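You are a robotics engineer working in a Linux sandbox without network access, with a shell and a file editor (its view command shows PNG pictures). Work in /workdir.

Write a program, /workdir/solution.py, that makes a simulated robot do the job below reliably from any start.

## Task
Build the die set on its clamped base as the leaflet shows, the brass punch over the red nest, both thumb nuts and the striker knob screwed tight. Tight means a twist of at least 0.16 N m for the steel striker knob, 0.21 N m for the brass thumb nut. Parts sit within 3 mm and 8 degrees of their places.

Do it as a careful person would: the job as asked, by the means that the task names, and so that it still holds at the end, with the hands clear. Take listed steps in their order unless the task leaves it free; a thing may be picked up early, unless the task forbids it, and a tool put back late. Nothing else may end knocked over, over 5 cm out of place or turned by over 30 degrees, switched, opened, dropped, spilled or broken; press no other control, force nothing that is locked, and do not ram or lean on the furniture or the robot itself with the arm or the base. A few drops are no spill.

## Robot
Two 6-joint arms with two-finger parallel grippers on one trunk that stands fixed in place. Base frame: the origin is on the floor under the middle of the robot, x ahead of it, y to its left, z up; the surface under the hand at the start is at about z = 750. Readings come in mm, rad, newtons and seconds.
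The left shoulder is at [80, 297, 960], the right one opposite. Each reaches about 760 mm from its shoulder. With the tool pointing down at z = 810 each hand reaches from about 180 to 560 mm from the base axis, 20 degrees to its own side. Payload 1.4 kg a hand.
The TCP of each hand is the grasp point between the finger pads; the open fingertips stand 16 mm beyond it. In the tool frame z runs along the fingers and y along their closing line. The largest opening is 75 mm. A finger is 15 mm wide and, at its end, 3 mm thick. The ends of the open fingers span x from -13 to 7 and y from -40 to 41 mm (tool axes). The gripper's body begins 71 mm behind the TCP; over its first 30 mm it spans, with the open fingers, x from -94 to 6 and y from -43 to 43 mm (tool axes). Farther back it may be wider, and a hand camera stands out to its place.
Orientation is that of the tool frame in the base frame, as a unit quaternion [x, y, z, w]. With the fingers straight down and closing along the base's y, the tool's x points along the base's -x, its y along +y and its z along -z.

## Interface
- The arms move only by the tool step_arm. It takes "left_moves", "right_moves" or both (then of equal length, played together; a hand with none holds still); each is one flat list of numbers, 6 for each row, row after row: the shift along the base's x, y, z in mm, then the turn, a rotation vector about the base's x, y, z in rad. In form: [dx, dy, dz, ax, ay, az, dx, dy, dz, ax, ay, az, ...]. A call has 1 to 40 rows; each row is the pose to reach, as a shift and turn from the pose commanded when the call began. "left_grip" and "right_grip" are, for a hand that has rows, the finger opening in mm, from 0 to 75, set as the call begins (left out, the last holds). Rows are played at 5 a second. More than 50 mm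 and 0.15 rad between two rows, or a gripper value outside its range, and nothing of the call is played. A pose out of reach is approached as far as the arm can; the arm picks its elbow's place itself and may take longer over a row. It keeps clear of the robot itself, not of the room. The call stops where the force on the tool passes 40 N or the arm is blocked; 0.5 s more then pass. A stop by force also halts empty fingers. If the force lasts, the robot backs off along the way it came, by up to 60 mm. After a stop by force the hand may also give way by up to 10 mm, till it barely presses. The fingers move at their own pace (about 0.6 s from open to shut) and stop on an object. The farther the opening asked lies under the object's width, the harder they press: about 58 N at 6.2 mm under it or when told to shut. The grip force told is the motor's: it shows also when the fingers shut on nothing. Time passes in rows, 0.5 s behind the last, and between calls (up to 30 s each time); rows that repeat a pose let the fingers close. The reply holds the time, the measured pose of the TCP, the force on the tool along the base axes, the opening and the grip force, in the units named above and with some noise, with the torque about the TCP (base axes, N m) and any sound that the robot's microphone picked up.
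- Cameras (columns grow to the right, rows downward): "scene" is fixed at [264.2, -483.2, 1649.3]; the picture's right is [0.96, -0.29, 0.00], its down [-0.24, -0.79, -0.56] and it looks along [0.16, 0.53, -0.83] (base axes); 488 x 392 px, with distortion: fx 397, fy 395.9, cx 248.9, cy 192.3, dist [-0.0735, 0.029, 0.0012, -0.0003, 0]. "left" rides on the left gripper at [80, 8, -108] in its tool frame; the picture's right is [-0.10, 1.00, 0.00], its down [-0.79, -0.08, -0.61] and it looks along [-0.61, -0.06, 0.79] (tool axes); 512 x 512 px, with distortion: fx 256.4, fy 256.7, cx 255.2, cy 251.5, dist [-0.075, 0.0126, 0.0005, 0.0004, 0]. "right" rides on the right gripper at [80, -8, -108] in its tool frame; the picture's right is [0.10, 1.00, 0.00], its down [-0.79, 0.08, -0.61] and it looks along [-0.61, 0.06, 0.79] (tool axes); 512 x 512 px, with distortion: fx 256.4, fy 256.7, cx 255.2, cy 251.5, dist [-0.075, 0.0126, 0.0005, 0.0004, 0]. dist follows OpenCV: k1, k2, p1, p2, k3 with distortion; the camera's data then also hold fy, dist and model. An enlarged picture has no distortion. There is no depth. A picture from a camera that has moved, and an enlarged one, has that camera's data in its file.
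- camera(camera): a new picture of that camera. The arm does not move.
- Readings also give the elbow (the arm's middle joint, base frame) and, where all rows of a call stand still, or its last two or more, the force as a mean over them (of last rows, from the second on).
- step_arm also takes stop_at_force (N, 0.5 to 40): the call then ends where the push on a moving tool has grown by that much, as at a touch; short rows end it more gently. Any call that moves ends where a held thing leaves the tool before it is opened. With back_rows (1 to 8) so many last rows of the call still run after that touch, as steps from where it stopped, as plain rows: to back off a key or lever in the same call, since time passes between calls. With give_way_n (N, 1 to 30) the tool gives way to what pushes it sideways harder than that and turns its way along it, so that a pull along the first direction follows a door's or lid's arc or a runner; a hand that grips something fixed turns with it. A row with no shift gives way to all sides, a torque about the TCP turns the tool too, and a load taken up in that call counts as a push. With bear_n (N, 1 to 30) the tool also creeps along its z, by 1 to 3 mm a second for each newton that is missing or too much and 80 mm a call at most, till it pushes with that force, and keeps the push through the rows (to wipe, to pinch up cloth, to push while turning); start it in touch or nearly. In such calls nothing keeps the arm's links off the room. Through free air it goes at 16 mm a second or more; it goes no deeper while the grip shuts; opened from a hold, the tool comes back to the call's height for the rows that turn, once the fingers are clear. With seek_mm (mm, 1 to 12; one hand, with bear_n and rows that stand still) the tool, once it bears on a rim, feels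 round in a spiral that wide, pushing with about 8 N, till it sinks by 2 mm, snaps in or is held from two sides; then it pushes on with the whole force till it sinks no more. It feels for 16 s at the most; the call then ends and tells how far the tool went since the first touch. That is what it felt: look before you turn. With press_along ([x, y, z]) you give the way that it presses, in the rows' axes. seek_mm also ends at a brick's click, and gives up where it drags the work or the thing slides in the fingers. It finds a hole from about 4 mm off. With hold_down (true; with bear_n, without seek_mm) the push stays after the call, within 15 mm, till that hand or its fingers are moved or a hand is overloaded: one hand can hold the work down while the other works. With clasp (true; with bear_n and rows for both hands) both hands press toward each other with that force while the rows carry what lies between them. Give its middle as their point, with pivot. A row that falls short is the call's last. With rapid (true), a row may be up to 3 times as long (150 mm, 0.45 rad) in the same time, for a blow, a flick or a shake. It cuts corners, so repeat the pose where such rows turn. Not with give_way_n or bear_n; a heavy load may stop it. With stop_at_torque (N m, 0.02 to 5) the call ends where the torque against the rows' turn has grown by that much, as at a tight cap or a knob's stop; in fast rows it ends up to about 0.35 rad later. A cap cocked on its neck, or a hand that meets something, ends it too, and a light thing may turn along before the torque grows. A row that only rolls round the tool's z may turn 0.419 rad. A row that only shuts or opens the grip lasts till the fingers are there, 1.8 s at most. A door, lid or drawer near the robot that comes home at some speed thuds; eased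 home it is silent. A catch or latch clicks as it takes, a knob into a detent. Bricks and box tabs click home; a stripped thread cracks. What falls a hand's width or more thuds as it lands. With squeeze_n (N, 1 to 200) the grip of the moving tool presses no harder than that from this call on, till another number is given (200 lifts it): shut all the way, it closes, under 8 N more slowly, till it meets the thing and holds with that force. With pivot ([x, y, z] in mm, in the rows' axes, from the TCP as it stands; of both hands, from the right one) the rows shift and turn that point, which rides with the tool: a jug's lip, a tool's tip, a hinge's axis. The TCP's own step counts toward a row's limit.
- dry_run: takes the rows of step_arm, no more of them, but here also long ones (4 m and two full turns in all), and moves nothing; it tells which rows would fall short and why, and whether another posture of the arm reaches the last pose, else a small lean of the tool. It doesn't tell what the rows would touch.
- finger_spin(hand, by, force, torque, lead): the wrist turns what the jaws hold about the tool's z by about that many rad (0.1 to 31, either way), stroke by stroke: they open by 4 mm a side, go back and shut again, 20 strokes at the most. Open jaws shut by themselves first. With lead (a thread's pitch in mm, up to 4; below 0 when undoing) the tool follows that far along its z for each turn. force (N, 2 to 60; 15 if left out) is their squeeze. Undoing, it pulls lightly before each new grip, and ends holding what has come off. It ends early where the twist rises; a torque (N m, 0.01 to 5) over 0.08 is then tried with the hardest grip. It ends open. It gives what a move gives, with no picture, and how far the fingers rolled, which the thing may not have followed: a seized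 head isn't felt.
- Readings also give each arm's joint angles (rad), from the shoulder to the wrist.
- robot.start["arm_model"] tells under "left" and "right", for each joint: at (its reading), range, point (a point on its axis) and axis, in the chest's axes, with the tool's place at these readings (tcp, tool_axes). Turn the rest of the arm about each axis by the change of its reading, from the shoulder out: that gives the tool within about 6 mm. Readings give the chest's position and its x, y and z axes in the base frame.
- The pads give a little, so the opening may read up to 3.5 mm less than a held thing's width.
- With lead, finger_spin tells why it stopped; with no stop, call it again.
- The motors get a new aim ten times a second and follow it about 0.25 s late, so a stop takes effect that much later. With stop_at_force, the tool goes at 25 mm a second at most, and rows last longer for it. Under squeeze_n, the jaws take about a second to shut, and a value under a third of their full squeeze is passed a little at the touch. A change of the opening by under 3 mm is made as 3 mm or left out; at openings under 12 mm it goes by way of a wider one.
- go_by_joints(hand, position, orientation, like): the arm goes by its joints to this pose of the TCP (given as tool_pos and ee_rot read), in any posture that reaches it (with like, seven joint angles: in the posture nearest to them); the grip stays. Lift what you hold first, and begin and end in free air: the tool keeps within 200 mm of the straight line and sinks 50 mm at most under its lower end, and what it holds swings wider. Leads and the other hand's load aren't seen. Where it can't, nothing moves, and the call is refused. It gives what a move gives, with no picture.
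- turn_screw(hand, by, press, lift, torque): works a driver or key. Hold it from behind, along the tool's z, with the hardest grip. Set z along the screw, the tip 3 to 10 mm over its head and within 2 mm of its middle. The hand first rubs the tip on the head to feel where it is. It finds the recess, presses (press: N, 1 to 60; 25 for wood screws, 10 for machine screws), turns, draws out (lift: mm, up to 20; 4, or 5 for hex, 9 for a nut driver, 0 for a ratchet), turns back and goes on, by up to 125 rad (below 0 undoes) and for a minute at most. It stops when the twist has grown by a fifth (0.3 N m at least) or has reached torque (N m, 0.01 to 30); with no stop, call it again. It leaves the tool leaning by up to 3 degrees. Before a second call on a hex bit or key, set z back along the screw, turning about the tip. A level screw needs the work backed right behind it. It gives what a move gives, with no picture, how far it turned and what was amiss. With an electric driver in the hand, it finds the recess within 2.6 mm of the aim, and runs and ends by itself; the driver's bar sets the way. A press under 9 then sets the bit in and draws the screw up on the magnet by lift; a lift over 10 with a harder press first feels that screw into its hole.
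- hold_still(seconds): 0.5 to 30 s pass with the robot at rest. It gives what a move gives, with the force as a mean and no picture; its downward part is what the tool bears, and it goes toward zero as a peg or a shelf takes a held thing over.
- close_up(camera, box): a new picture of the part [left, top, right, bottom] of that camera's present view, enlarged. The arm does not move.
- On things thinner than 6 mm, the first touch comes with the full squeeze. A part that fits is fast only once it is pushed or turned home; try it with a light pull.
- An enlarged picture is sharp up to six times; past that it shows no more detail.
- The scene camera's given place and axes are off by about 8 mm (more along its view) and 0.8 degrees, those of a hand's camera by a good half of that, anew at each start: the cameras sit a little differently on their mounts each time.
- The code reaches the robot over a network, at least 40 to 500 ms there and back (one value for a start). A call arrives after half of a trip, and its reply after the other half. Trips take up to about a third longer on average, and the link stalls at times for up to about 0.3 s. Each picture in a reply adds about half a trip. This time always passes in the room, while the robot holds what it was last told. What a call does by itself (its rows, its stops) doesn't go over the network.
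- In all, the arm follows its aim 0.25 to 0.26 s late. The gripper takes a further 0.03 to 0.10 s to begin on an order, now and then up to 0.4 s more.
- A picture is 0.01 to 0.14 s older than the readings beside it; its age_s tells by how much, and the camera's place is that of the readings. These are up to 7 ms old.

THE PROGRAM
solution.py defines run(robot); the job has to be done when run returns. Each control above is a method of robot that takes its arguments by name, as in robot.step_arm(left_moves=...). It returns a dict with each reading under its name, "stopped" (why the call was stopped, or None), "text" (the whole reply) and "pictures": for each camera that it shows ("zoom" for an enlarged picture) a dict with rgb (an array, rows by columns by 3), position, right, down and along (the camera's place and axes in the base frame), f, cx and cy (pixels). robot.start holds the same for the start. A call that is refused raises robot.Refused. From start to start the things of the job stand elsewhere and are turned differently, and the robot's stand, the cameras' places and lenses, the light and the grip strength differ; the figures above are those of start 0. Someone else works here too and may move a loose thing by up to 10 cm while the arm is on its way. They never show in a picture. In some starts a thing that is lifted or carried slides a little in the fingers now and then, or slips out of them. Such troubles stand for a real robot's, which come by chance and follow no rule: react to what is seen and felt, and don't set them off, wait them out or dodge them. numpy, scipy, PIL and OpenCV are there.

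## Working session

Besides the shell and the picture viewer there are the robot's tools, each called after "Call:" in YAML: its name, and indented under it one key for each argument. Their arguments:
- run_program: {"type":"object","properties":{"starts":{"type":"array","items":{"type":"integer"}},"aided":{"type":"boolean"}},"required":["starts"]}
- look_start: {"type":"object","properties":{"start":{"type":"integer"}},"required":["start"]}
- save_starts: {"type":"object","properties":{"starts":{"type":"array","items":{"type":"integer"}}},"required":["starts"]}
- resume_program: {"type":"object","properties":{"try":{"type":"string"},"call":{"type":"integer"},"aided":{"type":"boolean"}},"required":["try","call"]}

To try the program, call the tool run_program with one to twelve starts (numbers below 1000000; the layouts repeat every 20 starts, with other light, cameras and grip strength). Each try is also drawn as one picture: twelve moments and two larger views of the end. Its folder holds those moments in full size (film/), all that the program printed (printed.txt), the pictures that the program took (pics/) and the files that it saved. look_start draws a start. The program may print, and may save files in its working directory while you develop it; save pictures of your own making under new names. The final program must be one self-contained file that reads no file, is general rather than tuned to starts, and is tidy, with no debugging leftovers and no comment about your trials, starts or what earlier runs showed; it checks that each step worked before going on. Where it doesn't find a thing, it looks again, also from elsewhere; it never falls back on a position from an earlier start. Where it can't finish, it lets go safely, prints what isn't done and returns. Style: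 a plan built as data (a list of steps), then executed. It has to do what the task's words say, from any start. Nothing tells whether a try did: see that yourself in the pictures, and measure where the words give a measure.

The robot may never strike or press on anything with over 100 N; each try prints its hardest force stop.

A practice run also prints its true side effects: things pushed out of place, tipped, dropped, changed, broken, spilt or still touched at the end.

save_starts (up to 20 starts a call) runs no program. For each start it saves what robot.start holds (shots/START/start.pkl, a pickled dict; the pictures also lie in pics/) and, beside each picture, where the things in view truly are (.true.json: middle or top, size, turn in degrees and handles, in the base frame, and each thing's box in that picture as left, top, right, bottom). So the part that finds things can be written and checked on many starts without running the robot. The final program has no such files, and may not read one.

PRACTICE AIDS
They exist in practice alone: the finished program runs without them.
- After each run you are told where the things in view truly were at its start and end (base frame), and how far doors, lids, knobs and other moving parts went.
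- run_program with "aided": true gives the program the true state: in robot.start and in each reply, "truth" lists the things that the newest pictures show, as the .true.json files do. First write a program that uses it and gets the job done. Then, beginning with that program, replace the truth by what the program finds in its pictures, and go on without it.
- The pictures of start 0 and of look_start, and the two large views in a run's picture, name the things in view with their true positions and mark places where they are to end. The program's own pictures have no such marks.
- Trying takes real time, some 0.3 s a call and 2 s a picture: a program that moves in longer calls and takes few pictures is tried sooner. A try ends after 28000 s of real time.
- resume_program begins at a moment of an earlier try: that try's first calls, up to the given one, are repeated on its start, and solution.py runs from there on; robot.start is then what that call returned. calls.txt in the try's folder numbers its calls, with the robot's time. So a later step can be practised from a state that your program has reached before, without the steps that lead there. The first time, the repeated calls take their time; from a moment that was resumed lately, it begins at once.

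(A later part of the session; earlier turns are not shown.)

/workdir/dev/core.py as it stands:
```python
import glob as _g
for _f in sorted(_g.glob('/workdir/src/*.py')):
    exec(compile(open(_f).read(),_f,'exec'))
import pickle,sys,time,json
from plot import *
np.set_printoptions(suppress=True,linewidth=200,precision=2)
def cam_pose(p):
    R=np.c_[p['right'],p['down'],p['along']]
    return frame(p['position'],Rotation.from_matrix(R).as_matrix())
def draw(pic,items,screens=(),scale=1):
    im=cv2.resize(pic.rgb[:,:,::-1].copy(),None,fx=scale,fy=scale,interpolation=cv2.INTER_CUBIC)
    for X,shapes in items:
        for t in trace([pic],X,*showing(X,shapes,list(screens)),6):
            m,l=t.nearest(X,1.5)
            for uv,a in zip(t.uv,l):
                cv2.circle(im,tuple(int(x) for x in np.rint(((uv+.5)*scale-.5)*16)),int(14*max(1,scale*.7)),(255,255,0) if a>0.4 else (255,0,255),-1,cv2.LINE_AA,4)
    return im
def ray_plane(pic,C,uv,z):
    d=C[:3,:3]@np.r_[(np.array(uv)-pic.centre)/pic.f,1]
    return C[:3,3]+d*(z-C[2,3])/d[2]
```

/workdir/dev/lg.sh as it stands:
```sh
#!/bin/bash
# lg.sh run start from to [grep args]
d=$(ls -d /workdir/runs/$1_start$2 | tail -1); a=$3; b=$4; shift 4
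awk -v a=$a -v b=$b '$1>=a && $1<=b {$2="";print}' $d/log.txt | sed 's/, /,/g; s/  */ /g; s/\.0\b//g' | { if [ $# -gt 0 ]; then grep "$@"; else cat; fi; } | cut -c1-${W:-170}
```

Call:
run_program:
  starts: [21,31,30,0]
  aided: true

```text
start 21: the program ran to its end; ended at 2179 s after 819 calls; force stops 0; side effects: none; picture: runs/028_start21/film.png
truly, at the start (base frame, mm): silver punch plate middle [442.0, -250.0, 772.0], turned -105.0 degrees; green backing plate middle [524.0, -272.0, 771.0], turned -105.0 degrees; red nest middle [349.0, 220.0, 771.0], turned -103.0 degrees; yellow die spring middle [495.0, 304.0, 789.0], turned -103.0 degrees; bronze bush middle [468.0, 191.0, 774.0], turned -103.0 degrees; brass punch middle [585.0, -16.0, 775.0], turned -83.0 degrees; blue nest middle [374.0, 329.0, 771.0], turned -103.0 degrees; yellow die spring middle [482.0, 247.0, 789.0], turned -103.0 degrees; bronze bush middle [409.0, 204.0, 774.0], turned -103.0 degrees; black punch middle [572.0, 93.0, 775.0], turned -83.0 degrees; steel striker knob middle [579.0, 38.0, 789.0], turned -83.0 degrees; brass thumb nut middle [435.0, 317.0, 766.0], turned -103.0 degrees; brass thumb nut middle [422.0, 261.0, 766.0], turned -103.0 degrees; plate rest middle [486.0, -262.0, 758.0], turned -105.0 degrees; wooden peg board middle [420.0, 261.0, 763.0], turned -103.0 degrees; steel weight middle [460.0, 434.0, 759.0], turned -90.0 degrees
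truly, at the end (base frame, mm): silver punch plate middle [485.0, 10.0, 842.0], turned -90.0 degrees; green backing plate middle [524.0, -272.0, 771.0], turned -105.0 degrees; red nest middle [484.0, 33.0, 772.0], turned -102.0 degrees; yellow die spring middle [484.0, 74.0, 798.0], turned 123.0 degrees; bronze bush middle [484.0, -54.0, 843.0], turned -150.0 degrees; brass punch middle [485.0, 33.0, 839.0], turned -88.0 degrees; blue nest middle [484.0, -13.0, 772.0], turned 150.0 degrees; yellow die spring middle [484.0, -55.0, 798.0], turned -149.0 degrees; bronze bush middle [484.0, 74.0, 843.0], turned -177.0 degrees; black punch middle [654.0, 78.0, 758.0], turned 121.0 degrees; steel striker knob middle [579.0, 38.0, 789.0], turned -83.0 degrees; brass thumb nut middle [435.0, 317.0, 766.0], turned -103.0 degrees; brass thumb nut middle [422.0, 261.0, 766.0], turned -103.0 degrees; wooden peg board middle [420.0, 261.0, 763.0], turned -103.0 degrees; steel weight middle [460.0, 434.0, 759.0], turned -90.0 degrees; steel weight middle [460.0, 490.0, 759.0], turned -90.0 degrees

start 31: the program ran to its end; ended at 5913 s after 1294 calls; force stops 0; side effects: none; picture: runs/028_start31/film.png
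truly, at the start (base frame, mm): silver punch plate middle [406.0, -270.0, 772.0], turned -88.0 degrees; green backing plate middle [491.0, -268.0, 771.0], turned -88.0 degrees; red nest middle [407.0, 229.0, 771.0], turned -105.0 degrees; yellow die spring middle [556.0, 307.0, 789.0], turned -105.0 degrees; bronze bush middle [524.0, 196.0, 774.0], turned -105.0 degrees; brass punch middle [605.0, -70.0, 775.0], turned -125.0 degrees; blue nest middle [435.0, 337.0, 771.0], turned -105.0 degrees; yellow die spring middle [541.0, 251.0, 789.0], turned -105.0 degrees; bronze bush middle [466.0, 211.0, 774.0], turned -105.0 degrees; black punch middle [668.0, 20.0, 775.0], turned -125.0 degrees; steel striker knob middle [637.0, -25.0, 789.0], turned -125.0 degrees; brass thumb nut middle [496.0, 323.0, 766.0], turned -105.0 degrees; brass thumb nut middle [481.0, 267.0, 766.0], turned -105.0 degrees; plate rest middle [451.0, -269.0, 758.0], turned -88.0 degrees; wooden peg board middle [479.0, 268.0, 763.0], turned -105.0 degrees; steel weight middle [460.0, 434.0, 759.0], turned -90.0 degrees
truly, at the end (base frame, mm): silver punch plate middle [406.0, -270.0, 772.0], turned -88.0 degrees; green backing plate middle [491.0, -268.0, 771.0], turned -88.0 degrees; red nest middle [484.0, 33.0, 772.0], turned -11.0 degrees; yellow die spring middle [511.0, 298.0, 769.0], turned -82.0 degrees; bronze bush middle [524.0, 196.0, 774.0], turned -105.0 degrees; brass punch middle [605.0, -70.0, 775.0], turned -125.0 degrees; blue nest middle [484.0, -13.0, 772.0], turned -120.0 degrees; yellow die spring middle [541.0, 251.0, 789.0], turned -105.0 degrees; bronze bush middle [466.0, 211.0, 774.0], turned -105.0 degrees; black punch middle [668.0, 20.0, 775.0], turned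 -125.0 degrees; steel striker knob middle [637.0, -25.0, 789.0], turned -125.0 degrees; brass thumb nut middle [495.0, 324.0, 766.0], turned -105.0 degrees; brass thumb nut middle [481.0, 266.0, 766.0], turned -107.0 degrees; plate rest middle [451.0, -269.0, 758.0], turned -88.0 degrees; steel weight middle [460.0, 434.0, 759.0], turned -90.0 degrees; wooden peg board middle [479.0, 268.0, 763.0], turned -105.0 degrees

start 30: the program ran to its end; ended at 3673 s after 1353 calls; force stops 0; side effects: none; picture: runs/028_start30/film.png
truly, at the start (base frame, mm): silver punch plate middle [479.0, -294.0, 772.0], turned -56.0 degrees; green backing plate middle [549.0, -246.0, 771.0], turned -56.0 degrees; red nest middle [398.0, 216.0, 771.0], turned -102.0 degrees; yellow die spring middle [542.0, 303.0, 789.0], turned -102.0 degrees; bronze bush middle [517.0, 190.0, 774.0], turned -102.0 degrees; brass punch middle [665.0, -68.0, 775.0], turned -59.0 degrees; blue nest middle [420.0, 326.0, 771.0], turned -102.0 degrees; yellow die spring middle [530.0, 246.0, 789.0], turned -102.0 degrees; bronze bush middle [458.0, 202.0, 774.0], turned -102.0 degrees; black punch middle [609.0, 26.0, 775.0], turned -59.0 degrees; steel striker knob middle [637.0, -21.0, 789.0], turned -59.0 degrees; brass thumb nut middle [481.0, 315.0, 766.0], turned -102.0 degrees; brass thumb nut middle [470.0, 258.0, 766.0], turned -102.0 degrees; plate rest middle [516.0, -269.0, 758.0], turned -56.0 degrees; steel weight middle [460.0, 490.0, 759.0], turned -90.0 degrees; steel weight middle [460.0, 546.0, 759.0], turned -90.0 degrees
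truly, at the end (base frame, mm): silver punch plate middle [485.0, 10.0, 842.0], turned 90.0 degrees; green backing plate middle [484.0, 11.0, 863.0], turned 90.0 degrees; red nest middle [484.0, 33.0, 772.0], turned 11.0 degrees; bronze bush middle [484.0, -54.0, 843.0], turned -137.0 degrees; brass punch middle [485.0, 32.0, 839.0], turned 179.0 degrees; blue nest middle [484.0, -13.0, 772.0], turned -100.0 degrees; yellow die spring middle [484.0, -54.0, 798.0], turned -89.0 degrees; bronze bush middle [484.0, 74.0, 843.0], turned 141.0 degrees; black punch middle [485.0, -13.0, 839.0], turned -17.0 degrees; steel striker knob middle [687.0, -20.0, 763.0], turned 174.0 degrees; brass thumb nut middle [484.0, -54.0, 876.0], turned -113.0 degrees; brass thumb nut middle [484.0, 74.0, 876.0], turned -170.0 degrees; steel weight middle [460.0, 434.0, 759.0], turned -90.0 degrees; wooden peg board middle [468.0, 259.0, 763.0], turned -102.0 degrees; steel weight middle [460.0, 490.0, 759.0], turned -90.0 degrees; gold collar middle [520.0, 434.0, 758.0], turned -90.0 degrees

start 0: the program ran to its end; ended at 2325 s after 935 calls; force stops 0; side effects: none; picture: runs/028_start0/film.png
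truly, at the start (base frame, mm): silver punch plate middle [475.0, -261.0, 772.0], turned -61.0 degrees; green backing plate middle [550.0, -220.0, 771.0], turned -61.0 degrees; red nest middle [406.0, 131.0, 771.0], turned -64.0 degrees; yellow die spring middle [469.0, 287.0, 789.0], turned -64.0 degrees; bronze bush middle [517.0, 181.0, 774.0], turned -64.0 degrees; brass punch middle [619.0, -8.0, 775.0], turned -85.0 degrees; blue nest middle [358.0, 232.0, 771.0], turned -64.0 degrees; yellow die spring middle [494.0, 235.0, 789.0], turned -64.0 degrees; bronze bush middle [463.0, 156.0, 774.0], turned -64.0 degrees; black punch middle [610.0, 101.0, 775.0], turned -85.0 degrees; steel striker knob middle [614.0, 47.0, 789.0], turned -85.0 degrees; brass thumb nut middle [413.0, 260.0, 766.0], turned -64.0 degrees; brass thumb nut middle [438.0, 208.0, 766.0], turned -64.0 degrees; plate rest middle [515.0, -239.0, 758.0], turned -61.0 degrees; wooden peg board middle [436.0, 207.0, 763.0], turned -64.0 degrees; steel weight middle [460.0, 434.0, 759.0], turned -90.0 degrees
truly, at the end (base frame, mm): silver punch plate middle [485.0, 9.0, 842.0], turned 90.0 degrees; green backing plate middle [484.0, 9.0, 863.0], turned 90.0 degrees; red nest middle [484.0, 33.0, 772.0], turned 0.0 degrees; yellow die spring middle [484.0, 74.0, 798.0], turned -175.0 degrees; bronze bush middle [484.0, -54.0, 843.0], turned -110.0 degrees; brass punch middle [485.0, 32.0, 839.0], turned -166.0 degrees; blue nest middle [484.0, -13.0, 772.0], turned -89.0 degrees; yellow die spring middle [484.0, -55.0, 798.0], turned -111.0 degrees; bronze bush middle [484.0, 74.0, 843.0], turned -107.0 degrees; black punch middle [484.0, -13.0, 839.0], turned -161.0 degrees; steel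 striker knob middle [484.0, 9.0, 874.0], turned -91.0 degrees; brass thumb nut middle [484.0, -54.0, 876.0], turned 180.0 degrees; brass thumb nut middle [484.0, 74.0, 876.0], turned -47.0 degrees; steel weight middle [460.0, 434.0, 759.0], turned -90.0 degrees; wooden peg board middle [436.0, 207.0, 763.0], turned -64.0 degrees; steel weight middle [460.0, 490.0, 759.0], turned -90.0 degrees
```

```bash
cd /workdir; for s in 21 31 30 0; do echo == $s; grep -E "PRINT|DROP|CRASH|TRUTH" runs/028_start$s/log.txt | cut -c1-170; done
```

```text
== 21
  60  111.5    TRUTH red nest [484.0, 33.0, 772.0] -102.0 0
  93  167.8    TRUTH blue nest [484.0, -13.0, 772.0] 150.0 0
 108  193.9 DROP first spring [485.3, 311.3, 908.0]
 111  197.1 PRINT first spring on its post: the first spring slipped out of the fingers
 157  305.0    TRUTH yellow die spring [484.0, 74.0, 798.0] 123.0 0
 195  363.8    TRUTH yellow die spring [484.0, -55.0, 798.0] -149.0 0
 210  389.0 DROP first bush [403.5, 208.5, 920.8]
 213  392.1 PRINT first bush on its spring: the first bush slipped out of the fingers
 258  487.4    TRUTH bronze bush [484.0, 74.0, 843.0] -177.0 0
 298  547.4    TRUTH bronze bush [484.0, -54.0, 843.0] -150.0 0
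 339  620.7    TRUTH silver punch plate [485.0, 9.0, 842.0] -90.0 0
 354  645.3 DROP brass punch [560.5, -28.0, 945.4]
 357  648.5 PRINT brass punch over the red nest: the brass punch slipped out of the fingers
 358  649.7    TRUTH brass punch [567.0, -24.0, 803.0] -83.0 0
 397  736.5    TRUTH brass punch [485.0, 33.0, 839.0] -88.0 0
 413  767.5 DROP black punch [559.2, 100.5, 907.6]
 416  770.8 PRINT black punch over the blue nest: the black punch slipped out of the fingers
 417  771.8    TRUTH black punch [654.0, 78.0, 758.0] 121.0 82
 473  960.1 PRINT black punch over the blue nest: can't find the black punch
 530 1162.8 PRINT black punch over the blue nest: can't find the black punch
 588 1364.6 PRINT black punch over the blue nest: can't find the black punch
 645 1561.9 PRINT black punch over the blue nest: can't find the black punch
 703 1763.8 PRINT black punch over the blue nest: can't find the black punch
 760 1965.3 PRINT black punch over the blue nest: can't find the black punch
 818 2168.6 PRINT black punch over the blue nest: can't find the black punch
 819 2178.8 PRINT Not done: black punch over the blue nest; green plate on the posts; first thumb nut on its post; first thumb nut tight; second thumb nut on its post; se
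== 31
  65  137.7    TRUTH red nest [484.0, 33.0, 772.0] -11.0 0
 106  214.5    TRUTH blue nest [484.0, -13.0, 772.0] -120.0 0
 121  244.2 DROP first spring [550.0, 307.4, 938.0]
 124  249.0 PRINT first spring on its post: the first spring slipped out of the fingers
 125  250.7    TRUTH yellow die spring [511.0, 298.0, 769.0] -82.0 90
 291 1098.3 PRINT first spring on its post: can't find the first spring
 458 1927.6 PRINT first spring on its post: can't find the first spring
 625 2760.7 PRINT first spring on its post: can't find the first spring
 792 3576.4 PRINT first spring on its post: can't find the first spring
 959 4363.9 PRINT first spring on its post: can't find the first spring
1126 5112.0 PRINT first spring on its post: can't find the first spring
1293 5907.3 PRINT first spring on its post: can't find the first spring
1294 5912.4 PRINT Not done: first spring on its post; second spring on its post; first bush on its spring; second bush on its spring; silver plate on the bushes; brass pu
== 30
  68  121.3    TRUTH red nest [484.0, 33.0, 772.0] 11.0 0
  99  175.0    TRUTH blue nest [484.0, -13.0, 772.0] -100.0 0
 114  200.2 DROP first spring [529.9, 320.0, 928.0]
 117  203.4 PRINT first spring on its post: the first spring slipped out of the fingers
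 118  204.4    TRUTH yellow die spring [501.0, 290.0, 769.0] -73.0 90
 145  305.9    TRUTH yellow die spring [343.0, 2.0, 760.0] 180.0 90
 146  308.1 PRINT first spring on its post: the first spring had to be moved into the open
 213  491.5    TRUTH yellow die spring [484.0, 74.0, 798.0] 43.0 180
 255  555.4    TRUTH yellow die spring [484.0, -54.0, 798.0] -89.0 0
 270  579.7 DROP first bush [448.4, 211.6, 892.5]
 273  583.0 PRINT first bush on its spring: the first bush slipped out of the fingers
 274  584.0    TRUTH bronze bush [462.0, 194.0, 774.0] -114.0 0
 295  648.4 PRINT first bush on its spring: the first bush slipped out of the fingers
 296  649.4    TRUTH bronze bush [464.0, 183.0, 774.0] -118.0 0
 344  752.5    TRUTH bronze bush [484.0, 74.0, 843.0] 142.0 0
 382  808.7    TRUTH bronze bush [484.0, -54.0, 843.0] -140.0 0
 423  888.4    TRUTH silver punch plate [485.0, 10.0, 842.0] 90.0 0
 438  912.9 DROP brass punch [637.9, -68.6, 954.1]
 441  916.2 PRINT brass punch over the red nest: the brass punch slipped out of the fingers
 442  917.1    TRUTH brass punch [622.0, -88.0, 758.0] -59.0 82
 477 1020.6 PRINT brass punch over the red nest: a pose is out of reach
 493 1043.5    TRUTH brass punch [485.0, 32.0, 839.0] 179.0 0
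 509 1073.2 DROP black punch [594.5, 47.3, 954.5]
 512 1076.4 PRINT black punch over the blue nest: the black punch slipped out of the fingers
 513 1077.4    TRUTH black punch [601.0, 28.0, 803.0] -63.0 0
 557 1186.7    TRUTH black punch [485.0, -13.0, 839.0] -16.0 0
 599 1266.2    TRUTH green backing plate [484.0, 10.0, 863.0] 90.0 0
 615 1296.4 PRINT first thumb nut on its post: the first nut slipped out of the fingers
 616 1297.4    TRUTH brass thumb nut [415.0, 260.0, 766.0] -55.0 180
 674 1436.8    TRUTH brass thumb nut [484.0, 74.0, 883.0] -175.0 0
 709 1577.6    TRUTH brass thumb nut [484.0, 74.0, 879.0] -114.0 0
 766 1760.0 DROP second nut [463.2, 333.9, 903.4]
 769 1763.2 PRINT second thumb nut on its post: the second nut slipped out of the fingers
 770 1764.2    TRUTH brass thumb nut [477.0, 317.0, 766.0] -101.0 0
 810 1856.6    TRUTH brass thumb nut [484.0, -54.0, 883.0] -115.0 0
 851 2001.4    TRUTH brass thumb nut [484.0, -54.0, 879.0] -152.0 0
 906 2166.1 DROP knob [624.8, -13.7, 896.2]
 909 2169.6 PRINT striker knob in the green plate: the knob slipped out of the fingers
 910 2170.6    TRUTH steel striker knob [687.0, -20.0, 763.0] 174.0 180
 974 2384.5 PRINT striker knob in the green plate: can't find the knob
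1037 2600.2 PRINT striker knob in the green plate: can't find the knob
1101 2823.1 PRINT striker knob in the green plate: can't find the knob
1164 3035.3 PRINT striker knob in the green plate: can't find the knob
1227 3252.9 PRINT striker knob in the green plate: can't find the knob
1290 3464.1 PRINT striker knob in the green plate: can't find the knob
1353 3672.7 PRINT striker knob in the green plate: can't find the knob
1353 3672.7 PRINT Not done: striker knob in the green plate; striker knob tight
== 0
  60  112.9    TRUTH red nest [484.0, 33.0, 772.0] 0.0 0
  92  165.0    TRUTH blue nest [484.0, -13.0, 772.0] -89.0 0
 107  190.0 DROP first spring [471.4, 283.9, 933.1]
 110  193.2 PRINT first spring on its post: the first spring slipped out of the fingers
 154  296.0    TRUTH yellow die spring [484.0, 74.0, 798.0] -175.0 0
 195  360.2    TRUTH yellow die spring [484.0, -54.0, 798.0] -110.0 0
 204  376.3    TRUTH bronze bush [477.0, 219.0, 774.0] -71.0 0
 207  376.3 PRINT first bush on its spring: the first bush isn't where it was
 227  439.8 DROP first bush [476.2, 211.2, 888.6]
 230  443.3 PRINT first bush on its spring: the first bush slipped out of the fingers
 275  539.9    TRUTH bronze bush [484.0, 74.0, 843.0] -107.0 0
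 314  598.6    TRUTH bronze bush [484.0, -54.0, 843.0] -110.0 0
 354  677.0    TRUTH silver punch plate [485.0, 10.0, 842.0] 90.0 0
 369  701.8 DROP brass punch [593.3, -40.0, 937.7]
 372  705.0 PRINT brass punch over the red nest: the brass punch slipped out of the fingers
 373  706.0    TRUTH brass punch [571.0, -21.0, 758.0] -85.0 82
 394  794.6    TRUTH brass punch [574.0, -18.0, 758.0] -111.0 84
 403  814.1    TRUTH brass punch [354.0, -3.0, 758.0] -129.0 83
 404  816.1 PRINT brass punch over the red nest: the brass punch had to be moved into the open
 443  925.3    TRUTH brass punch [485.0, 32.0, 839.0] -166.0 0
 459  956.0 DROP black punch [588.3, 92.1, 909.0]
 462  959.6 PRINT black punch over the blue nest: the black punch slipped out of the fingers
 463  961.5    TRUTH black punch [592.0, 106.0, 803.0] -86.0 0
 503 1056.6    TRUTH black punch [484.0, -13.0, 839.0] -161.0 0
 544 1135.0    TRUTH green backing plate [485.0, 9.0, 863.0] 90.0 0
 577 1190.8    TRUTH brass thumb nut [484.0, 74.0, 883.0] -52.0 0
 617 1338.2    TRUTH brass thumb nut [484.0, 74.0, 879.0] -86.0 0
 671 1517.5 DROP second nut [409.1, 255.6, 859.1]
 674 1521.0 PRINT second thumb nut on its post: the second nut slipped out of the fingers
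 713 1610.9    TRUTH brass thumb nut [484.0, -54.0, 883.0] 172.0 0
 747 1744.5    TRUTH brass thumb nut [484.0, -54.0, 879.0] -127.0 0
 804 1922.8 DROP knob [606.3, 34.7, 879.2]
 807 1926.4 PRINT striker knob in the green plate: the knob slipped out of the fingers
 846 2013.8    TRUTH steel striker knob [484.0, 9.0, 881.0] -124.0 0
 886 2160.3    TRUTH steel striker knob [484.0, 9.0, 877.0] -79.0 0
 935 2324.6 PRINT The die set is built.
```

```bash
cd /workdir && W=170 dev/lg.sh 028 31 124 160; echo; W=170 dev/lg.sh 028 21 416 445
```

```text
124 PRINT first spring on its post: the first spring slipped out of the fingers
125 TRUTH yellow die spring [511,298,769] -82 90
127 strays#43 first spring [[516,295,768]] r 47 [([511,298,769],-82,90),([541,251,789],-105,0)]
128 out#44 l first spring False at [548,307,787] -> [544,301,778] axis [-0.82,0.23,-0.53] 0.46/-9 axis [0.26,0.94,0.21] 0.41/-21 r 48
129 out#45 l first spring True at [516,295,768] -> [518,296,769] axis [-0.99,-0.12,0.01] 0.63/31 axis [0.99,0.12,-0.01] 0.62/30 r 49
131 out#46 l first spring True at [518,296,769] -> [518,295,769] axis [0.99,0.12,-0.01] 0.56/15 axis [-0.99,-0.12,0.01] 0.56/14 r 50
133 out#47 l first spring True at [518,295,769] -> [517,295,769] axis [0.99,0.13,-0.01] 0.60/25 axis [-0.99,-0.13,0.01] 0.60/25 r 51
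135 out#48 l first spring True at [517,295,769] -> [517,296,769] axis [-0.99,-0.13,0.01] 0.62/29 axis [0.99,0.13,-0.01] 0.62/29 r 52
137 out#49 l first spring True at [517,296,769] -> [518,297,769] axis [-0.99,-0.12,0.01] 0.62/30 axis [0.99,0.12,-0.01] 0.61/28 r 53
139 out#50 l first spring True at [518,297,769] -> [517,296,769] axis [-0.99,-0.13,0.01] 0.63/32 axis [0.99,0.13,-0.01] 0.62/31 r 54
141 out#51 l first spring True at [517,296,769] -> [518,296,768] axis [-0.99,-0.12,0.01] 0.64/31 axis [0.99,0.12,-0.01] 0.64/31 r 55
143 out#52 l first spring False at [517,296,769] -> [523,305,766] axis [0.23,0.82,0.53] 0.58/13 axis [-0.99,-0.12,0.01] 0.53/7 r 56
145 strays#53 first spring [[519,296,767]] r 57 [([511,298,769],-82,90),([541,251,789],-105,0)]
146 out#54 l first spring False at [548,307,787] -> [544,298,772] axis [-0.8,0.22,-0.56] 0.45/-10 axis [-0.26,-0.95,0.19] 0.45/-11 r 58
147 out#55 l first spring True at [519,296,767] -> [518,297,768] axis [-0.99,-0.13,0.01] 0.61/23 axis [0.99,0.13,-0.01] 0.60/23 r 59
149 out#56 l first spring True at [518,297,768] -> [518,295,768] axis [0.99,0.12,-0.02] 0.56/14 axis [-0.99,-0.12,0.02] 0.55/12 r 60
151 out#57 l first spring True at [518,295,768] -> [517,296,769] axis [0.99,0.13,-0.02] 0.61/27 axis [-0.99,-0.13,0.01] 0.60/26 r 61
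153 out#58 l first spring True at [517,296,769] -> [518,297,769] axis [0.99,0.13,-0.01] 0.62/29 axis [-0.99,-0.13,0.01] 0.62/29 r 62
155 out#59 l first spring True at [518,297,769] -> [518,297,770] axis [-0.99,-0.13,0.01] 0.62/30 axis [0.99,0.13,-0.01] 0.62/29 r 63
157 out#60 l first spring True at [518,297,770] -> [517,296,769] axis [0.99,0.12,-0.01] 0.64/36 axis [-0.99,-0.13,0.01] 0.64/35 r 64
159 out#61 l first spring True at [517,296,769] -> [518,297,768] axis [-0.99,-0.12,0.01] 0.66/34 axis [0.99,0.12,-0.01] 0.66/34 r 65

416 PRINT black punch over the blue nest: the black punch slipped out of the fingers
417 TRUTH black punch [654,78,758] 121 82
419 strays#137 black punch [] r 135 [([654,78,758],121,82)]
420 out#138 l black punch False at [561,101,802] -> [562,96,795] axis [0.46,-0.36,-0.81] 0.43/-3 axis [0.11,0.93,-0.34] 0.32/-30 r 136
422 strays#139 black punch [] r 137 [([654,78,758],121,82)]
423 out#140 l black punch False at [561,101,802] -> [568,104,790] axis [0.23,-0.54,-0.81] 0.57/5 axis [0.04,0.57,-0.82] 0.41/-17 r 138
425 strays#141 black punch [] r 139 [([654,78,758],121,82)]
426 out#142 l black punch False at [561,101,802] -> [562,94,788] axis [0.51,0.18,-0.84] 0.53/2 axis [-0.39,0.2,-0.9] 0.36/-19 r 140
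428 strays#143 black punch [] r 141 [([654,78,758],121,82)]
429 out#144 l black punch False at [561,101,802] -> [562,100,790] axis [0.5,-0.19,-0.84] 0.61/7 axis [0.07,0.96,-0.26] 0.34/-27 r 142
431 strays#145 black punch [] r 143 [([654,78,758],121,82)]
432 out#146 l black punch False at [561,101,802] -> [557,95,793] axis [0.55,-0.03,-0.83] 0.45/-4 axis [-0.11,0.99,-0.03] 0.44/-12 r 144
435 strays#147 black punch [] r 145 [([654,78,758],121,82)]
436 out#148 r black punch False at [561,101,802] -> [540,80,818] axis [0.29,0.6,-0.75] 0.34/-22 axis [0.99,0.11,0.01] 0.30/-31 r 146
439 strays#149 black punch [[576,491,760],[575,431,761],[604,540,759],[602,471,760]] r 147 [([654,78,758],121,82)]
440 out#150 l black punch False at [561,101,802] -> [557,94,777] axis [-0.95,-0.12,-0.29] 0.63/13 axis [0.33,-0.45,-0.83] 0.74/12 r 148
443 strays#151 black punch [] r 149 [([654,78,758],121,82)]
444 out#152 r black punch False at [561,101,802] -> [559,96,789] axis [-0.33,0.69,-0.64] 0.41/-13 axis [-0.07,0.66,0.75] 0.37/-22 r 150
```

```bash
cd /workdir && python3 dev/show.py 028 21 500 r135 r137 r139 r141 r143 r145 && W=170 dev/lg.sh 028 30 909 935
```

```text
909 PRINT striker knob in the green plate: the knob slipped out of the fingers
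910 TRUTH steel striker knob [687,-20,763] 174 180
913 strays#267 knob [] r 257 [([687,-20,763],174,180)]
914 out#268 r knob False at [628,-12,797] -> [636,-6,781] axis [0.32,0.73,-0.6] 0.29/-28 axis [-0.52,-0.32,-0.79] 0.31/-30 r 258
916 strays#269 knob [] r 259 [([687,-20,763],174,180)]
917 out#270 r knob False at [628,-12,797] -> [633,-10,794] axis [0.51,0.01,0.86] 0.53/6 axis [-0.52,-0.32,-0.79] 0.37/-20 r 260
921 strays#271 knob [] r 261 [([687,-20,763],174,180)]
922 out#272 r knob False at [628,-12,797] -> [628,-7,783] axis [-0.53,0.85,-0.02] 0.24/-27 axis [0.53,-0.85,-0] 0.23/-36 r 262
924 strays#273 knob [] r 263 [([687,-20,763],174,180)]
925 out#274 r knob False at [628,-12,797] -> [635,-2,789] axis [-0.53,-0.33,-0.78] 0.28/-35 axis [0.65,0.02,0.76] 0.33/-38 r 264
928 strays#275 knob [] r 265 [([687,-20,763],174,180)]
929 out#276 l knob False at [628,-12,797] -> [617,-5,790] axis [-0.8,-0.49,-0.34] 0.29/-41 axis [0.68,-0.55,-0.49] 0.13/-43 r 266
932 strays#277 knob [] r 267 [([687,-20,763],174,180)]
933 out#278 r knob False at [628,-12,797] -> [633,-21,786] axis [0.83,-0.43,-0.35] 0.44/-3 axis [0.73,0.04,-0.69] 0.37/-12 r 268
```

View /workdir/tmp/m.png

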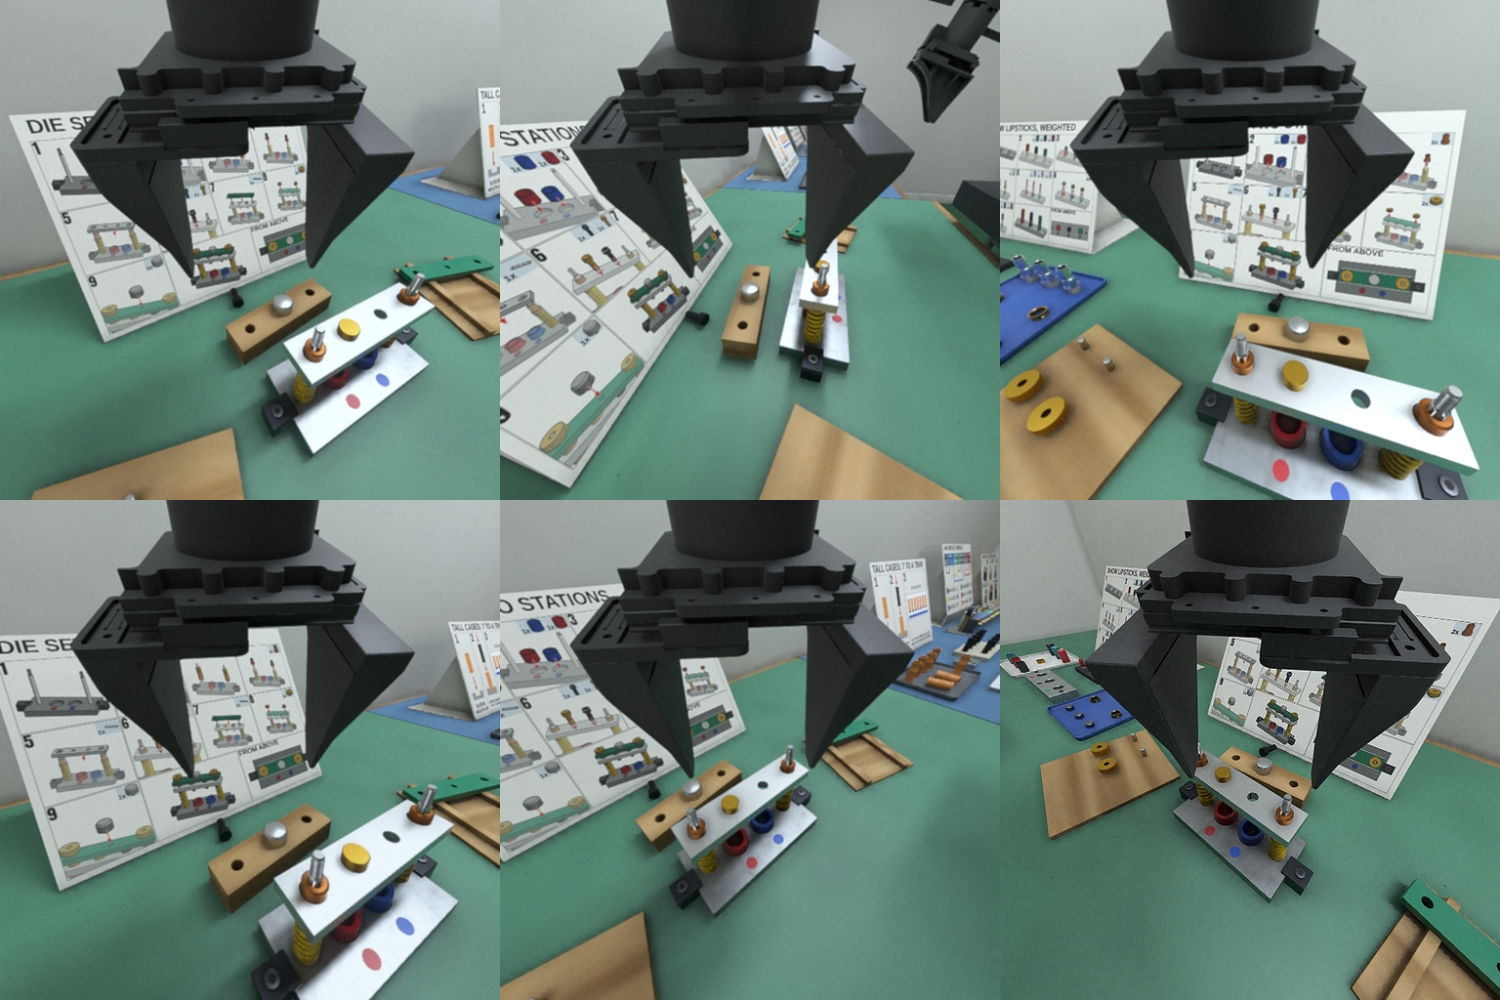

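```bash
cd /workdir && cat dev/t40.py; echo ------; cat dev/t41.py; sed -n 1,189p src/c_things.py
```

```text
from t39 import *
for c in CASES:
    job,part=case(*c); job.scene.settle(part); t=time.time(); name,seat=[s.arguments[:2] for s in PLAN[2:] if s.arguments[0]==part.name][0]
    p=plan_grip(job,part,job.scene[seat.onto].pose@seat_pose(job,seat),seat.gates[0]); t1=time.time()
    try: arm,G=p or plan_any_grip(job,part)
    except Trouble as e: print(c,e); continue
    import dbg
    T=part.pose@G; print(c,part.name,bool(p),arm.side,*dbg.attitude(T),'y',G[:3,1],'span',span_of(part,G).round(),'clear',clearance([T],part.width+14 if p else span_of(part,G)+9,job.scene.points([part])),'%.0f %.0f s'%(t1-t,time.time()-t1))
------
from show import *
import glob,collections,re
st=collections.defaultdict(list); lum=collections.defaultdict(list)
for d in sorted(glob.glob('/workdir/runs/02[567]_*')):
    FS=pickle.load(open(d+'/fits.pkl','rb')); T={t.name:t for t in make_things()}; ok={int(m[1]):m[2]=='True' for m in re.finditer(r'out#(\d+) .*? (True|False) at',open(d+'/log.txt').read())}
    for k,F in enumerate(FS):
        if F['by']=='make_out':
            part=T[F['name']]; P=F['camera']@F['X']; mid=apply(P,part.middle); true=any(norm(mid-np.array(t[0]))<22 for t in F['truth'])
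            if ok[k] or true: st[part.name.replace('first ','').replace('second ',''),true].append((F['share'],worth(Fit(0,0,F['share'],F['count'])),ok[k],apply(P,part.corners)[:,2].min()))
        if F['name'] in('black punch','knob') and F['by']=='sight' and F['share']>.6 and F['poses'][F['name']][1] in('punch block',None):
            part=T[F['name']]; pic=pic_of(d,F['pics'][0]); uv=pic.project(apply(F['X'],part.core())); v=pic.sample(uv,np.float32(pic.rgb)).max(1)
            lum[F['name']].append((np.percentile(v,20),np.median(v),np.percentile(v,80)))
for k in sorted(st):
    v=np.array(st[k]); print(k,len(v),'passed',int(v[:,2].sum()),'share',np.percentile(v[:,0],[5,25,50,95]),'worth',np.percentile(v[:,1],[5,25,50,95,100]).round(),'low',np.percentile(v[:,3],[0,10,50,90]).round())
for k,v in lum.items(): print(k,np.array(v).round().T)
# ---------------------------------------------------------------- the things of the job (mm)

TABLE = 750.0
BASE_TOP = 18.0
POST_X, POCKET_X, POCKET_DEPTH = 64.0, 23.0, 8.0
SHOULDER, STUD_TIP = BASE_TOP + 98.0, BASE_TOP + 116.0


class Thing:
    """A rigid thing. Its frame lies in the middle of its foot, z up; `pose` is None until it is found."""

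    def __init__(self, name, colour, shapes, width=0.0, hold=0.0, waist=None, mass=0.05):
        self.name, self.colour, self.shapes, self.mass = name, colour, shapes, mass
        self.width, self.hold = width, hold  # across what, and from which height up, the fingers take it
        self.waist = waist  # the height and width at which a round part is taken when it has fallen over
        self.is_round = waist is not None
        self.solids = [solid for shape in shapes for solid in shape.solids]
        self.corners = np.vstack([solid.corners for solid in self.solids])
        self.skin = np.vstack([solid.skin(6.0) for solid in self.solids])
        self.height = self.corners[:, 2].max()
        self.middle = UP * self.height / 2
        self.radius = norm(self.corners - self.middle, axis=1).max()
        self.pose = self.on = self.seat = None  # also what carries it, and its pose on that
        self.dots, self.two_ended = [], False

    def core(self):
        """Points inside the thing, which show its colour from any side."""
        if self.is_round:
            return np.vstack([circle(3) * 0.25 * self.width + UP * (self.hold + s * (self.height - self.hold)) for s in (0.3, 0.9)])
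        x, y, z = self.solids[0].corners.max(0)
        return np.array(box_corners(np.linspace(8 - x, x - 8, 7), np.linspace(8 - y, y - 8, int(y / 16) + 1), [z]))

    def halo(self):
        """Points just beside the thing."""
        x, y, z = self.solids[0].corners.max(0)
        out = circle(20) / np.abs(circle(20)).max(1, keepdims=True) * (x + 9, y + 9, 0)
        return np.vstack([out[::2], out[1::2] + UP * z])


def post(x):
    return [Lathe([(5, BASE_TOP), (5, SHOULDER - 0.8), (4.2, SHOULDER)], x=x, step=3.0),
            Lathe([(4, SHOULDER), (4, STUD_TIP - 2.8), (3, STUD_TIP)], creases=(2,), x=x, step=1.2)]


def make_base():
    shapes = [Block((-87.8, 87.8), (-45.8, 37.7), (0, BASE_TOP), foot=False)]
    for s in (-1, 1):
        shapes += post(s * POST_X)
        shapes += [Ring(s * POCKET_X, -32, BASE_TOP, 7), Ring(s * POCKET_X, 0, BASE_TOP, 17.3),
                   Block(sorted((s * 81.4, s * 111.7)), (-15.6, 7.6), (BASE_TOP, BASE_TOP + 4.8), foot=False),
                   Obstacle(box_corners(sorted((s * 88, s * 111.5)), (-15.5, 7.5), (0, BASE_TOP)))]
    base = Thing("base", "grey", shapes)
    base.dots = [circle(3) * 2 + (s * POCKET_X, -32, BASE_TOP) for s in (-1, 1)]
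    return base


def make_rest():
    rails = [Block(sorted((s * 38, s * 50)), (-75, 75), (4.8, 16), foot=False) for s in (-1, 1)]
    return Thing("plate rest", "wood", [Block((-70, 70), (-75, 75), (0, 4.8), foot=False)] + rails)


def make_board():
    pegs = [Obstacle(box_corners((x - 4, x + 4), (60, 68), (8, 24))) for x in (-58, 0)]
    return Thing("peg board", "wood", [Block((-88, 88), (-95, 95), (0, 8), foot=False)] + pegs)


def make_nest(name, colour):
    shapes = [Lathe([(15, 0), (15.95, 1), (15.95, 24)], creases=(0, 2)), Ring(0, 0, 24, 12.45)]
    return Thing(name, colour, shapes, width=32, hold=11.0, waist=(9, 32))


def make_spring(name):
    shapes = [Lathe([(10.7, 0), (10.7, 60)], creases=(0, 1)), Ring(0, 0, 60, 5.5), Ring(0, 0, 0, 5.5, -1)]
    spring = Thing(name, "gold", shapes, width=22, hold=42.0, waist=(18, 22))
    spring.two_ended = True
    return spring


def make_bush(name):
    profile = [(12, 0), (12, 8), (9, 8), (9, 28.6), (7.8, 30.1)]
    shapes = [Lathe(profile, creases=(0, 1, 3, 4), step=1.5), Ring(0, 0, 30.1, 5.15), Ring(0, 0, 0, 5.15, -1)]
    return Thing(name, "gold", shapes, width=18, hold=13.0, waist=(4, 24))


def make_nut(name):
    profile = [(9, 0), (9, 5), (14.7, 5), (14.7, 15)]
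    shapes = [Lathe(profile, creases=(0, 2, 3), step=1.5), Ring(0, 0, 15, 4.25), Ring(0, 0, 0, 4.25, -1)]
    return Thing(name, "gold", shapes, width=30, hold=3.0, waist=(9, 30))


def make_punch(name, colour):
    profile = [(4.5, 0), (6, 1.5), (6, 28.3), (9.55, 28.3), (9.55, 37.4), (8.95, 38)]
    return Thing(name, colour, [Lathe(profile, creases=(5,), step=1.5)], width=19, hold=29.5, waist=(12, 12))


def make_knob(name):
    profile = [(3.1, 0), (3.1, 2), (4, 2), (4, 8.2), (14, 8.2), (14, 22.3), (12, 25), (6, 26.7), (1, 27)]
    return Thing(name, "grey", [Lathe(profile, creases=(4, 5, 6), step=1.5)], width=28, hold=10.5, waist=(14, 28))


def make_plate(name, colour, width, thickness, holes):
    shapes = [Block((-82, 82), (-width / 2, width / 2), (0, thickness), step=3.0)]
    shapes += [Ring(x, 0, thickness, r) for x, r in holes]
    return Thing(name, colour, shapes, width=width, hold=-2.0, mass=0.5)


def make_things():
    """The base, and the three holders with the parts that their pegs, holes and rails are made for."""
    board, block, rest = make_board(), Thing("punch block", "wood", [Block((-80, 80), (-22, 22), (0, 34))]), make_rest()
    silver = make_plate("silver plate", "grey", 40, 12, [(-64, 9.33), (64, 9.33), (-23, 6.34), (23, 6.34)])
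    green = make_plate("green plate", "green", 34, 10, [(-64, 5.43), (64, 5.43), (0, 4.29)])
    places = [(make_nest("red nest", "red"), board, (56, -60, 9)), (make_nest("blue nest", "blue"), board, (-56, -60, 9)),
              (make_spring("first spring"), board, (-58, 64, 9)), (make_spring("second spring"), board, (0, 64, 9)),
              (make_bush("first bush"), board, (58, 2, 9)), (make_bush("second bush"), board, (58, 62, 9)),
              (make_nut("first nut"), board, (0, 2, 9)), (make_nut("second nut"), board, (-58, 2, 9)),
              (make_punch("brass punch", "gold"), block, (55, 0, 6)), (make_punch("black punch", "grey"), block, (-55, 0, 6)),
              (make_knob("knob"), block, (0, 0, 26)), (silver, rest, (0, -45, 16)), (green, rest, (0, 40, 16))]
    for part, holder, place in places:
        part.on, part.seat = holder, frame(place)
    return [make_base(), board, block, rest] + [part for part, _, _ in places]


def patches_of(thing, load):
    """The colours that a thing shows, with its load, and those that it doesn't show beside it."""
    parts = [("paint" if "nest" in part.name else part.colour, apply(part.seat, part.core()), 1.0) for part in load]
    parts += [("paint", dot, 1.0) for dot in thing.dots]
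    own = max(1.0, len(parts) / 3)
    return parts + [(thing.colour, thing.core(), own), (thing.colour, thing.halo(), -0.7 * own), ("table", thing.halo(), 0.5 * own)]


# ---------------------------------------------------------------- the hand (tool frame)

FINGER_TIP, FINGER_BACK = 16.0, 6.5
TIP_EDGE = [(-6, 0, FINGER_TIP), (FINGER_BACK, 0, FINGER_TIP)]
PAD = np.array([-1.5, 0.0, 10.0])


def nominal_mount(side):
    s = 1 if side == "left" else -1
    axes = [[-0.0979 * s, -0.7869, -0.6093], [0.9952, -0.0774 * s, -0.06 * s], [0.0, -0.6123, 0.7907]]
    return frame((80, 7.85 * s, -107.8), turn(turn_of(np.array(axes))))


@functools.lru_cache(maxsize=None)
def hand_shapes(opening):
    """The fingers from their tips up, then the gripper's body."""
    sections = [(FINGER_TIP, -6, 3), (-9, -28, 8), (-37, -52, 22), (-50, -92, 34), (-60, -92, 34)]
    shapes = []
    for pair, s in itertools.product(zip(sections, sections[1:]), (-1, 1)):
        shapes.append(Obstacle([corner for z, x, thickness in pair for corner in
                                box_corners((x, FINGER_BACK), (s * opening / 2, s * (opening / 2 + thickness)), [z])]))
    return shapes + [Obstacle(box_corners((-92, FINGER_BACK), (-47, 47), (-84, -58))),
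                     Obstacle(box_corners((-90, -14), (-30, 30), (-260, -84)))]


CAMERA_SHAPES = [Obstacle(apply(frame((80, 0, -108), turn((0, -0.66, 0))), box_corners((-16, 16), (-25, 25), (-30, 2)))),
                 Obstacle(box_corners((-14, 64), (-12, 12), (-114, -102)))]


def hand_solids(opening):
    """The two fingertips, then the rest of the hand."""
    return [shape.solids[0] for shape in hand_shapes(round(opening)) + CAMERA_SHAPES]


def hand_corners(opening):
    return np.vstack([solid.corners for solid in hand_solids(opening)])


def clearance(poses, opening, points, tips=6.0):
    """For each tool pose, how far the hand stays from the table and from some points, up to 12 mm.
    The fingertips have to come close, so their distance counts `tips` times."""
    solids, out = hand_solids(opening), []
    for T in poses:
        P = apply(inv(T), points)
        P = P[(P[:, 2] < FINGER_TIP + 12) & (np.abs(P[:, 1]) < 90) & (np.abs(P[:, 0]) < 125)]
        near = [P[(np.abs(P - solid.middle) < solid.half + 12).all(1)] for solid in solids]
        distances = np.array([min(solid.distance(Q).min(initial=12), (solid.corners @ T[2, :3]).min() + T[2, 3] - TABLE)
                              for solid, Q in zip(solids, near)])
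        out.append(min(tips * distances[:2].min(), distances[2:].min()))
    return np.array(out)


def finger_outline(opening):
    """The fingers' edges as the hand's own camera sees them."""
    edges = [((2.68, 3.98, 12), (2.74, 7.69, -9)), ((2.95, 10.49, -16), (2.88, 19.76, -38)), ((4.3, 0.7, 16), (4.3, 2, 16))]
    if opening >= 40:
        edges += [((-15.24, -0.06, 12), (-52.2, 2.09, -30)), ((-4, 0, 18.2), (3, 0, 18.2))]
    edges = np.array(edges) + (3.3, opening / 2, -4.3)
    return [Lines(np.vstack([edges, edges * (1, -1, 1)]), step=1.6)]
```

```bash
cd /workdir && cat dev/show.py | head -40; cat dev/t39.py | head -30
```

```text
"""show.py run start size items: N = overlay of fit N (N_i: its picture i; N! = before the fit), rN = raw picture"""
from core import *
def load(run,start):
    d=f'/workdir/runs/{run}_start{start}'; return d,pickle.load(open(d+'/fits.pkl','rb'))
def pic_of(d,key,white=1.0): return Picture(dict(rgb=cv2.imread(f'{d}/raw/{key[0]:03d}.jpg')[:,:,::-1],f=key[1],cx=key[2],cy=key[3]),white)
class A: pass
def rebuild(F):
    arm=A(); arm.side=F['side']; arm.q=F['q']; arm.mount=F['mount']; arm.width=F['width']; arm.grip=F['grip']; arm.camera=lambda: F['camera']
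    S=Scene([arm],make_things())
    for t in S.things.values(): t.on=None
    for n,(p,on) in F['poses'].items(): S[n].pose=p; S[n].on=S.things.get(on)
    arm.held=S.things.get(F['held'])
    if F['name']=='fingers': return finger_outline(arm.width),[]
    th=S[F['name']]
    return (th.shapes if F['by']=='see_held' else S.laden(th)),S.screens(arm,th)
if __name__=='__main__':
    d,FS=load(sys.argv[1],sys.argv[2]); size=int(sys.argv[3]); ims=[]
    for k in sys.argv[4:]:
        if k[0]=='r': ims.append(cv2.imread(f'{d}/raw/{int(k[1:]):03d}.jpg')); continue
        before=k.endswith('!'); k=k.rstrip('!').split('_'); F=FS[int(k[0])]; shapes,screens=rebuild(F)
        for key in (F['pics'] if len(k)==1 else [F['pics'][int(k[1])]]): ims.append(draw(pic_of(d,key),[(F['X0'] if before else F['X'],shapes)],screens))
    montage([i[::-1,::-1].copy() for i in ims],'/workdir/tmp/m.png',min(len(ims),1600//size),size)
from t37 import *
def case(run,start):
    d=f'/workdir/runs/{run}_start{start}'; import dbg
    job=Job(R(start%20)); fn=sorted(glob.glob(d+'/st/*.pkl'))[-1]; dbg.restore(job,fn)
    part=[t for t in job.scene.standing() if t.width and t.on is None][0]
    return job,part
CASES=[('025',0),('025',2),('026',21),('026',26),('026',28),('026',30)]
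if __name__=='__main__':
  for c in CASES:
    job,part=case(*c); mid=apply(part.pose,part.middle); ax=part.pose[:3,2]; print(c,part.name,mid.round(),ax); pts=job.scene.points([part]); C=apply(part.pose,part.corners); floor=C[:,2].min()
    for elbow in (.5,.2):
      rows=[]
      for arm in job.arms:
        arm.chain.limits[2,0]=elbow
        P=[];M=[]
        for h,t,b in itertools.product(range(-180,180,15),range(-30,56,10),(-20,0,20)):
            Rm=tool_axes(h,t,b)
            for s in (-.25,0,.25):
                p=mid+ax*s*part.height; y=(C-p)@Rm[:,1]; T=frame(p-Rm@PAD+Rm[:,1]*(y.max()+y.min())/2,Rm); op=np.ptp(y)+7
                tips=np.vstack([x.corners for x in hand_solids(op)[:2]]); up=floor+2-apply(T,tips)[:,2].min()
                if up>7 or op>75: continue
                T[2,3]+=max(up,0); P.append(T); M.append((h,t,b,s,op,np.degrees(np.arcsin(abs(ax@Rm[:,1])))))
        P=np.array(P); room=np.minimum(arm.room(P),arm.room(frame(UP*20)@P))
        for i in np.flatnonzero(room>.05):
            rows.append((round(min(clearance([frame(UP*u)@P[i]],M[i][4],pts,2)[0] for u in (0,25)),1),arm.side,*np.round(M[i],2).tolist(),round(room[i],2)))
      rows.sort(reverse=True); print(' elbow',elbow,len(rows),sum(r[0]>1 for r in rows)); 
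      for lo,hi in ((0,15),(15,40),(70,91)): print('    ',[r for r in rows if lo<=r[7]<hi][:1])
```

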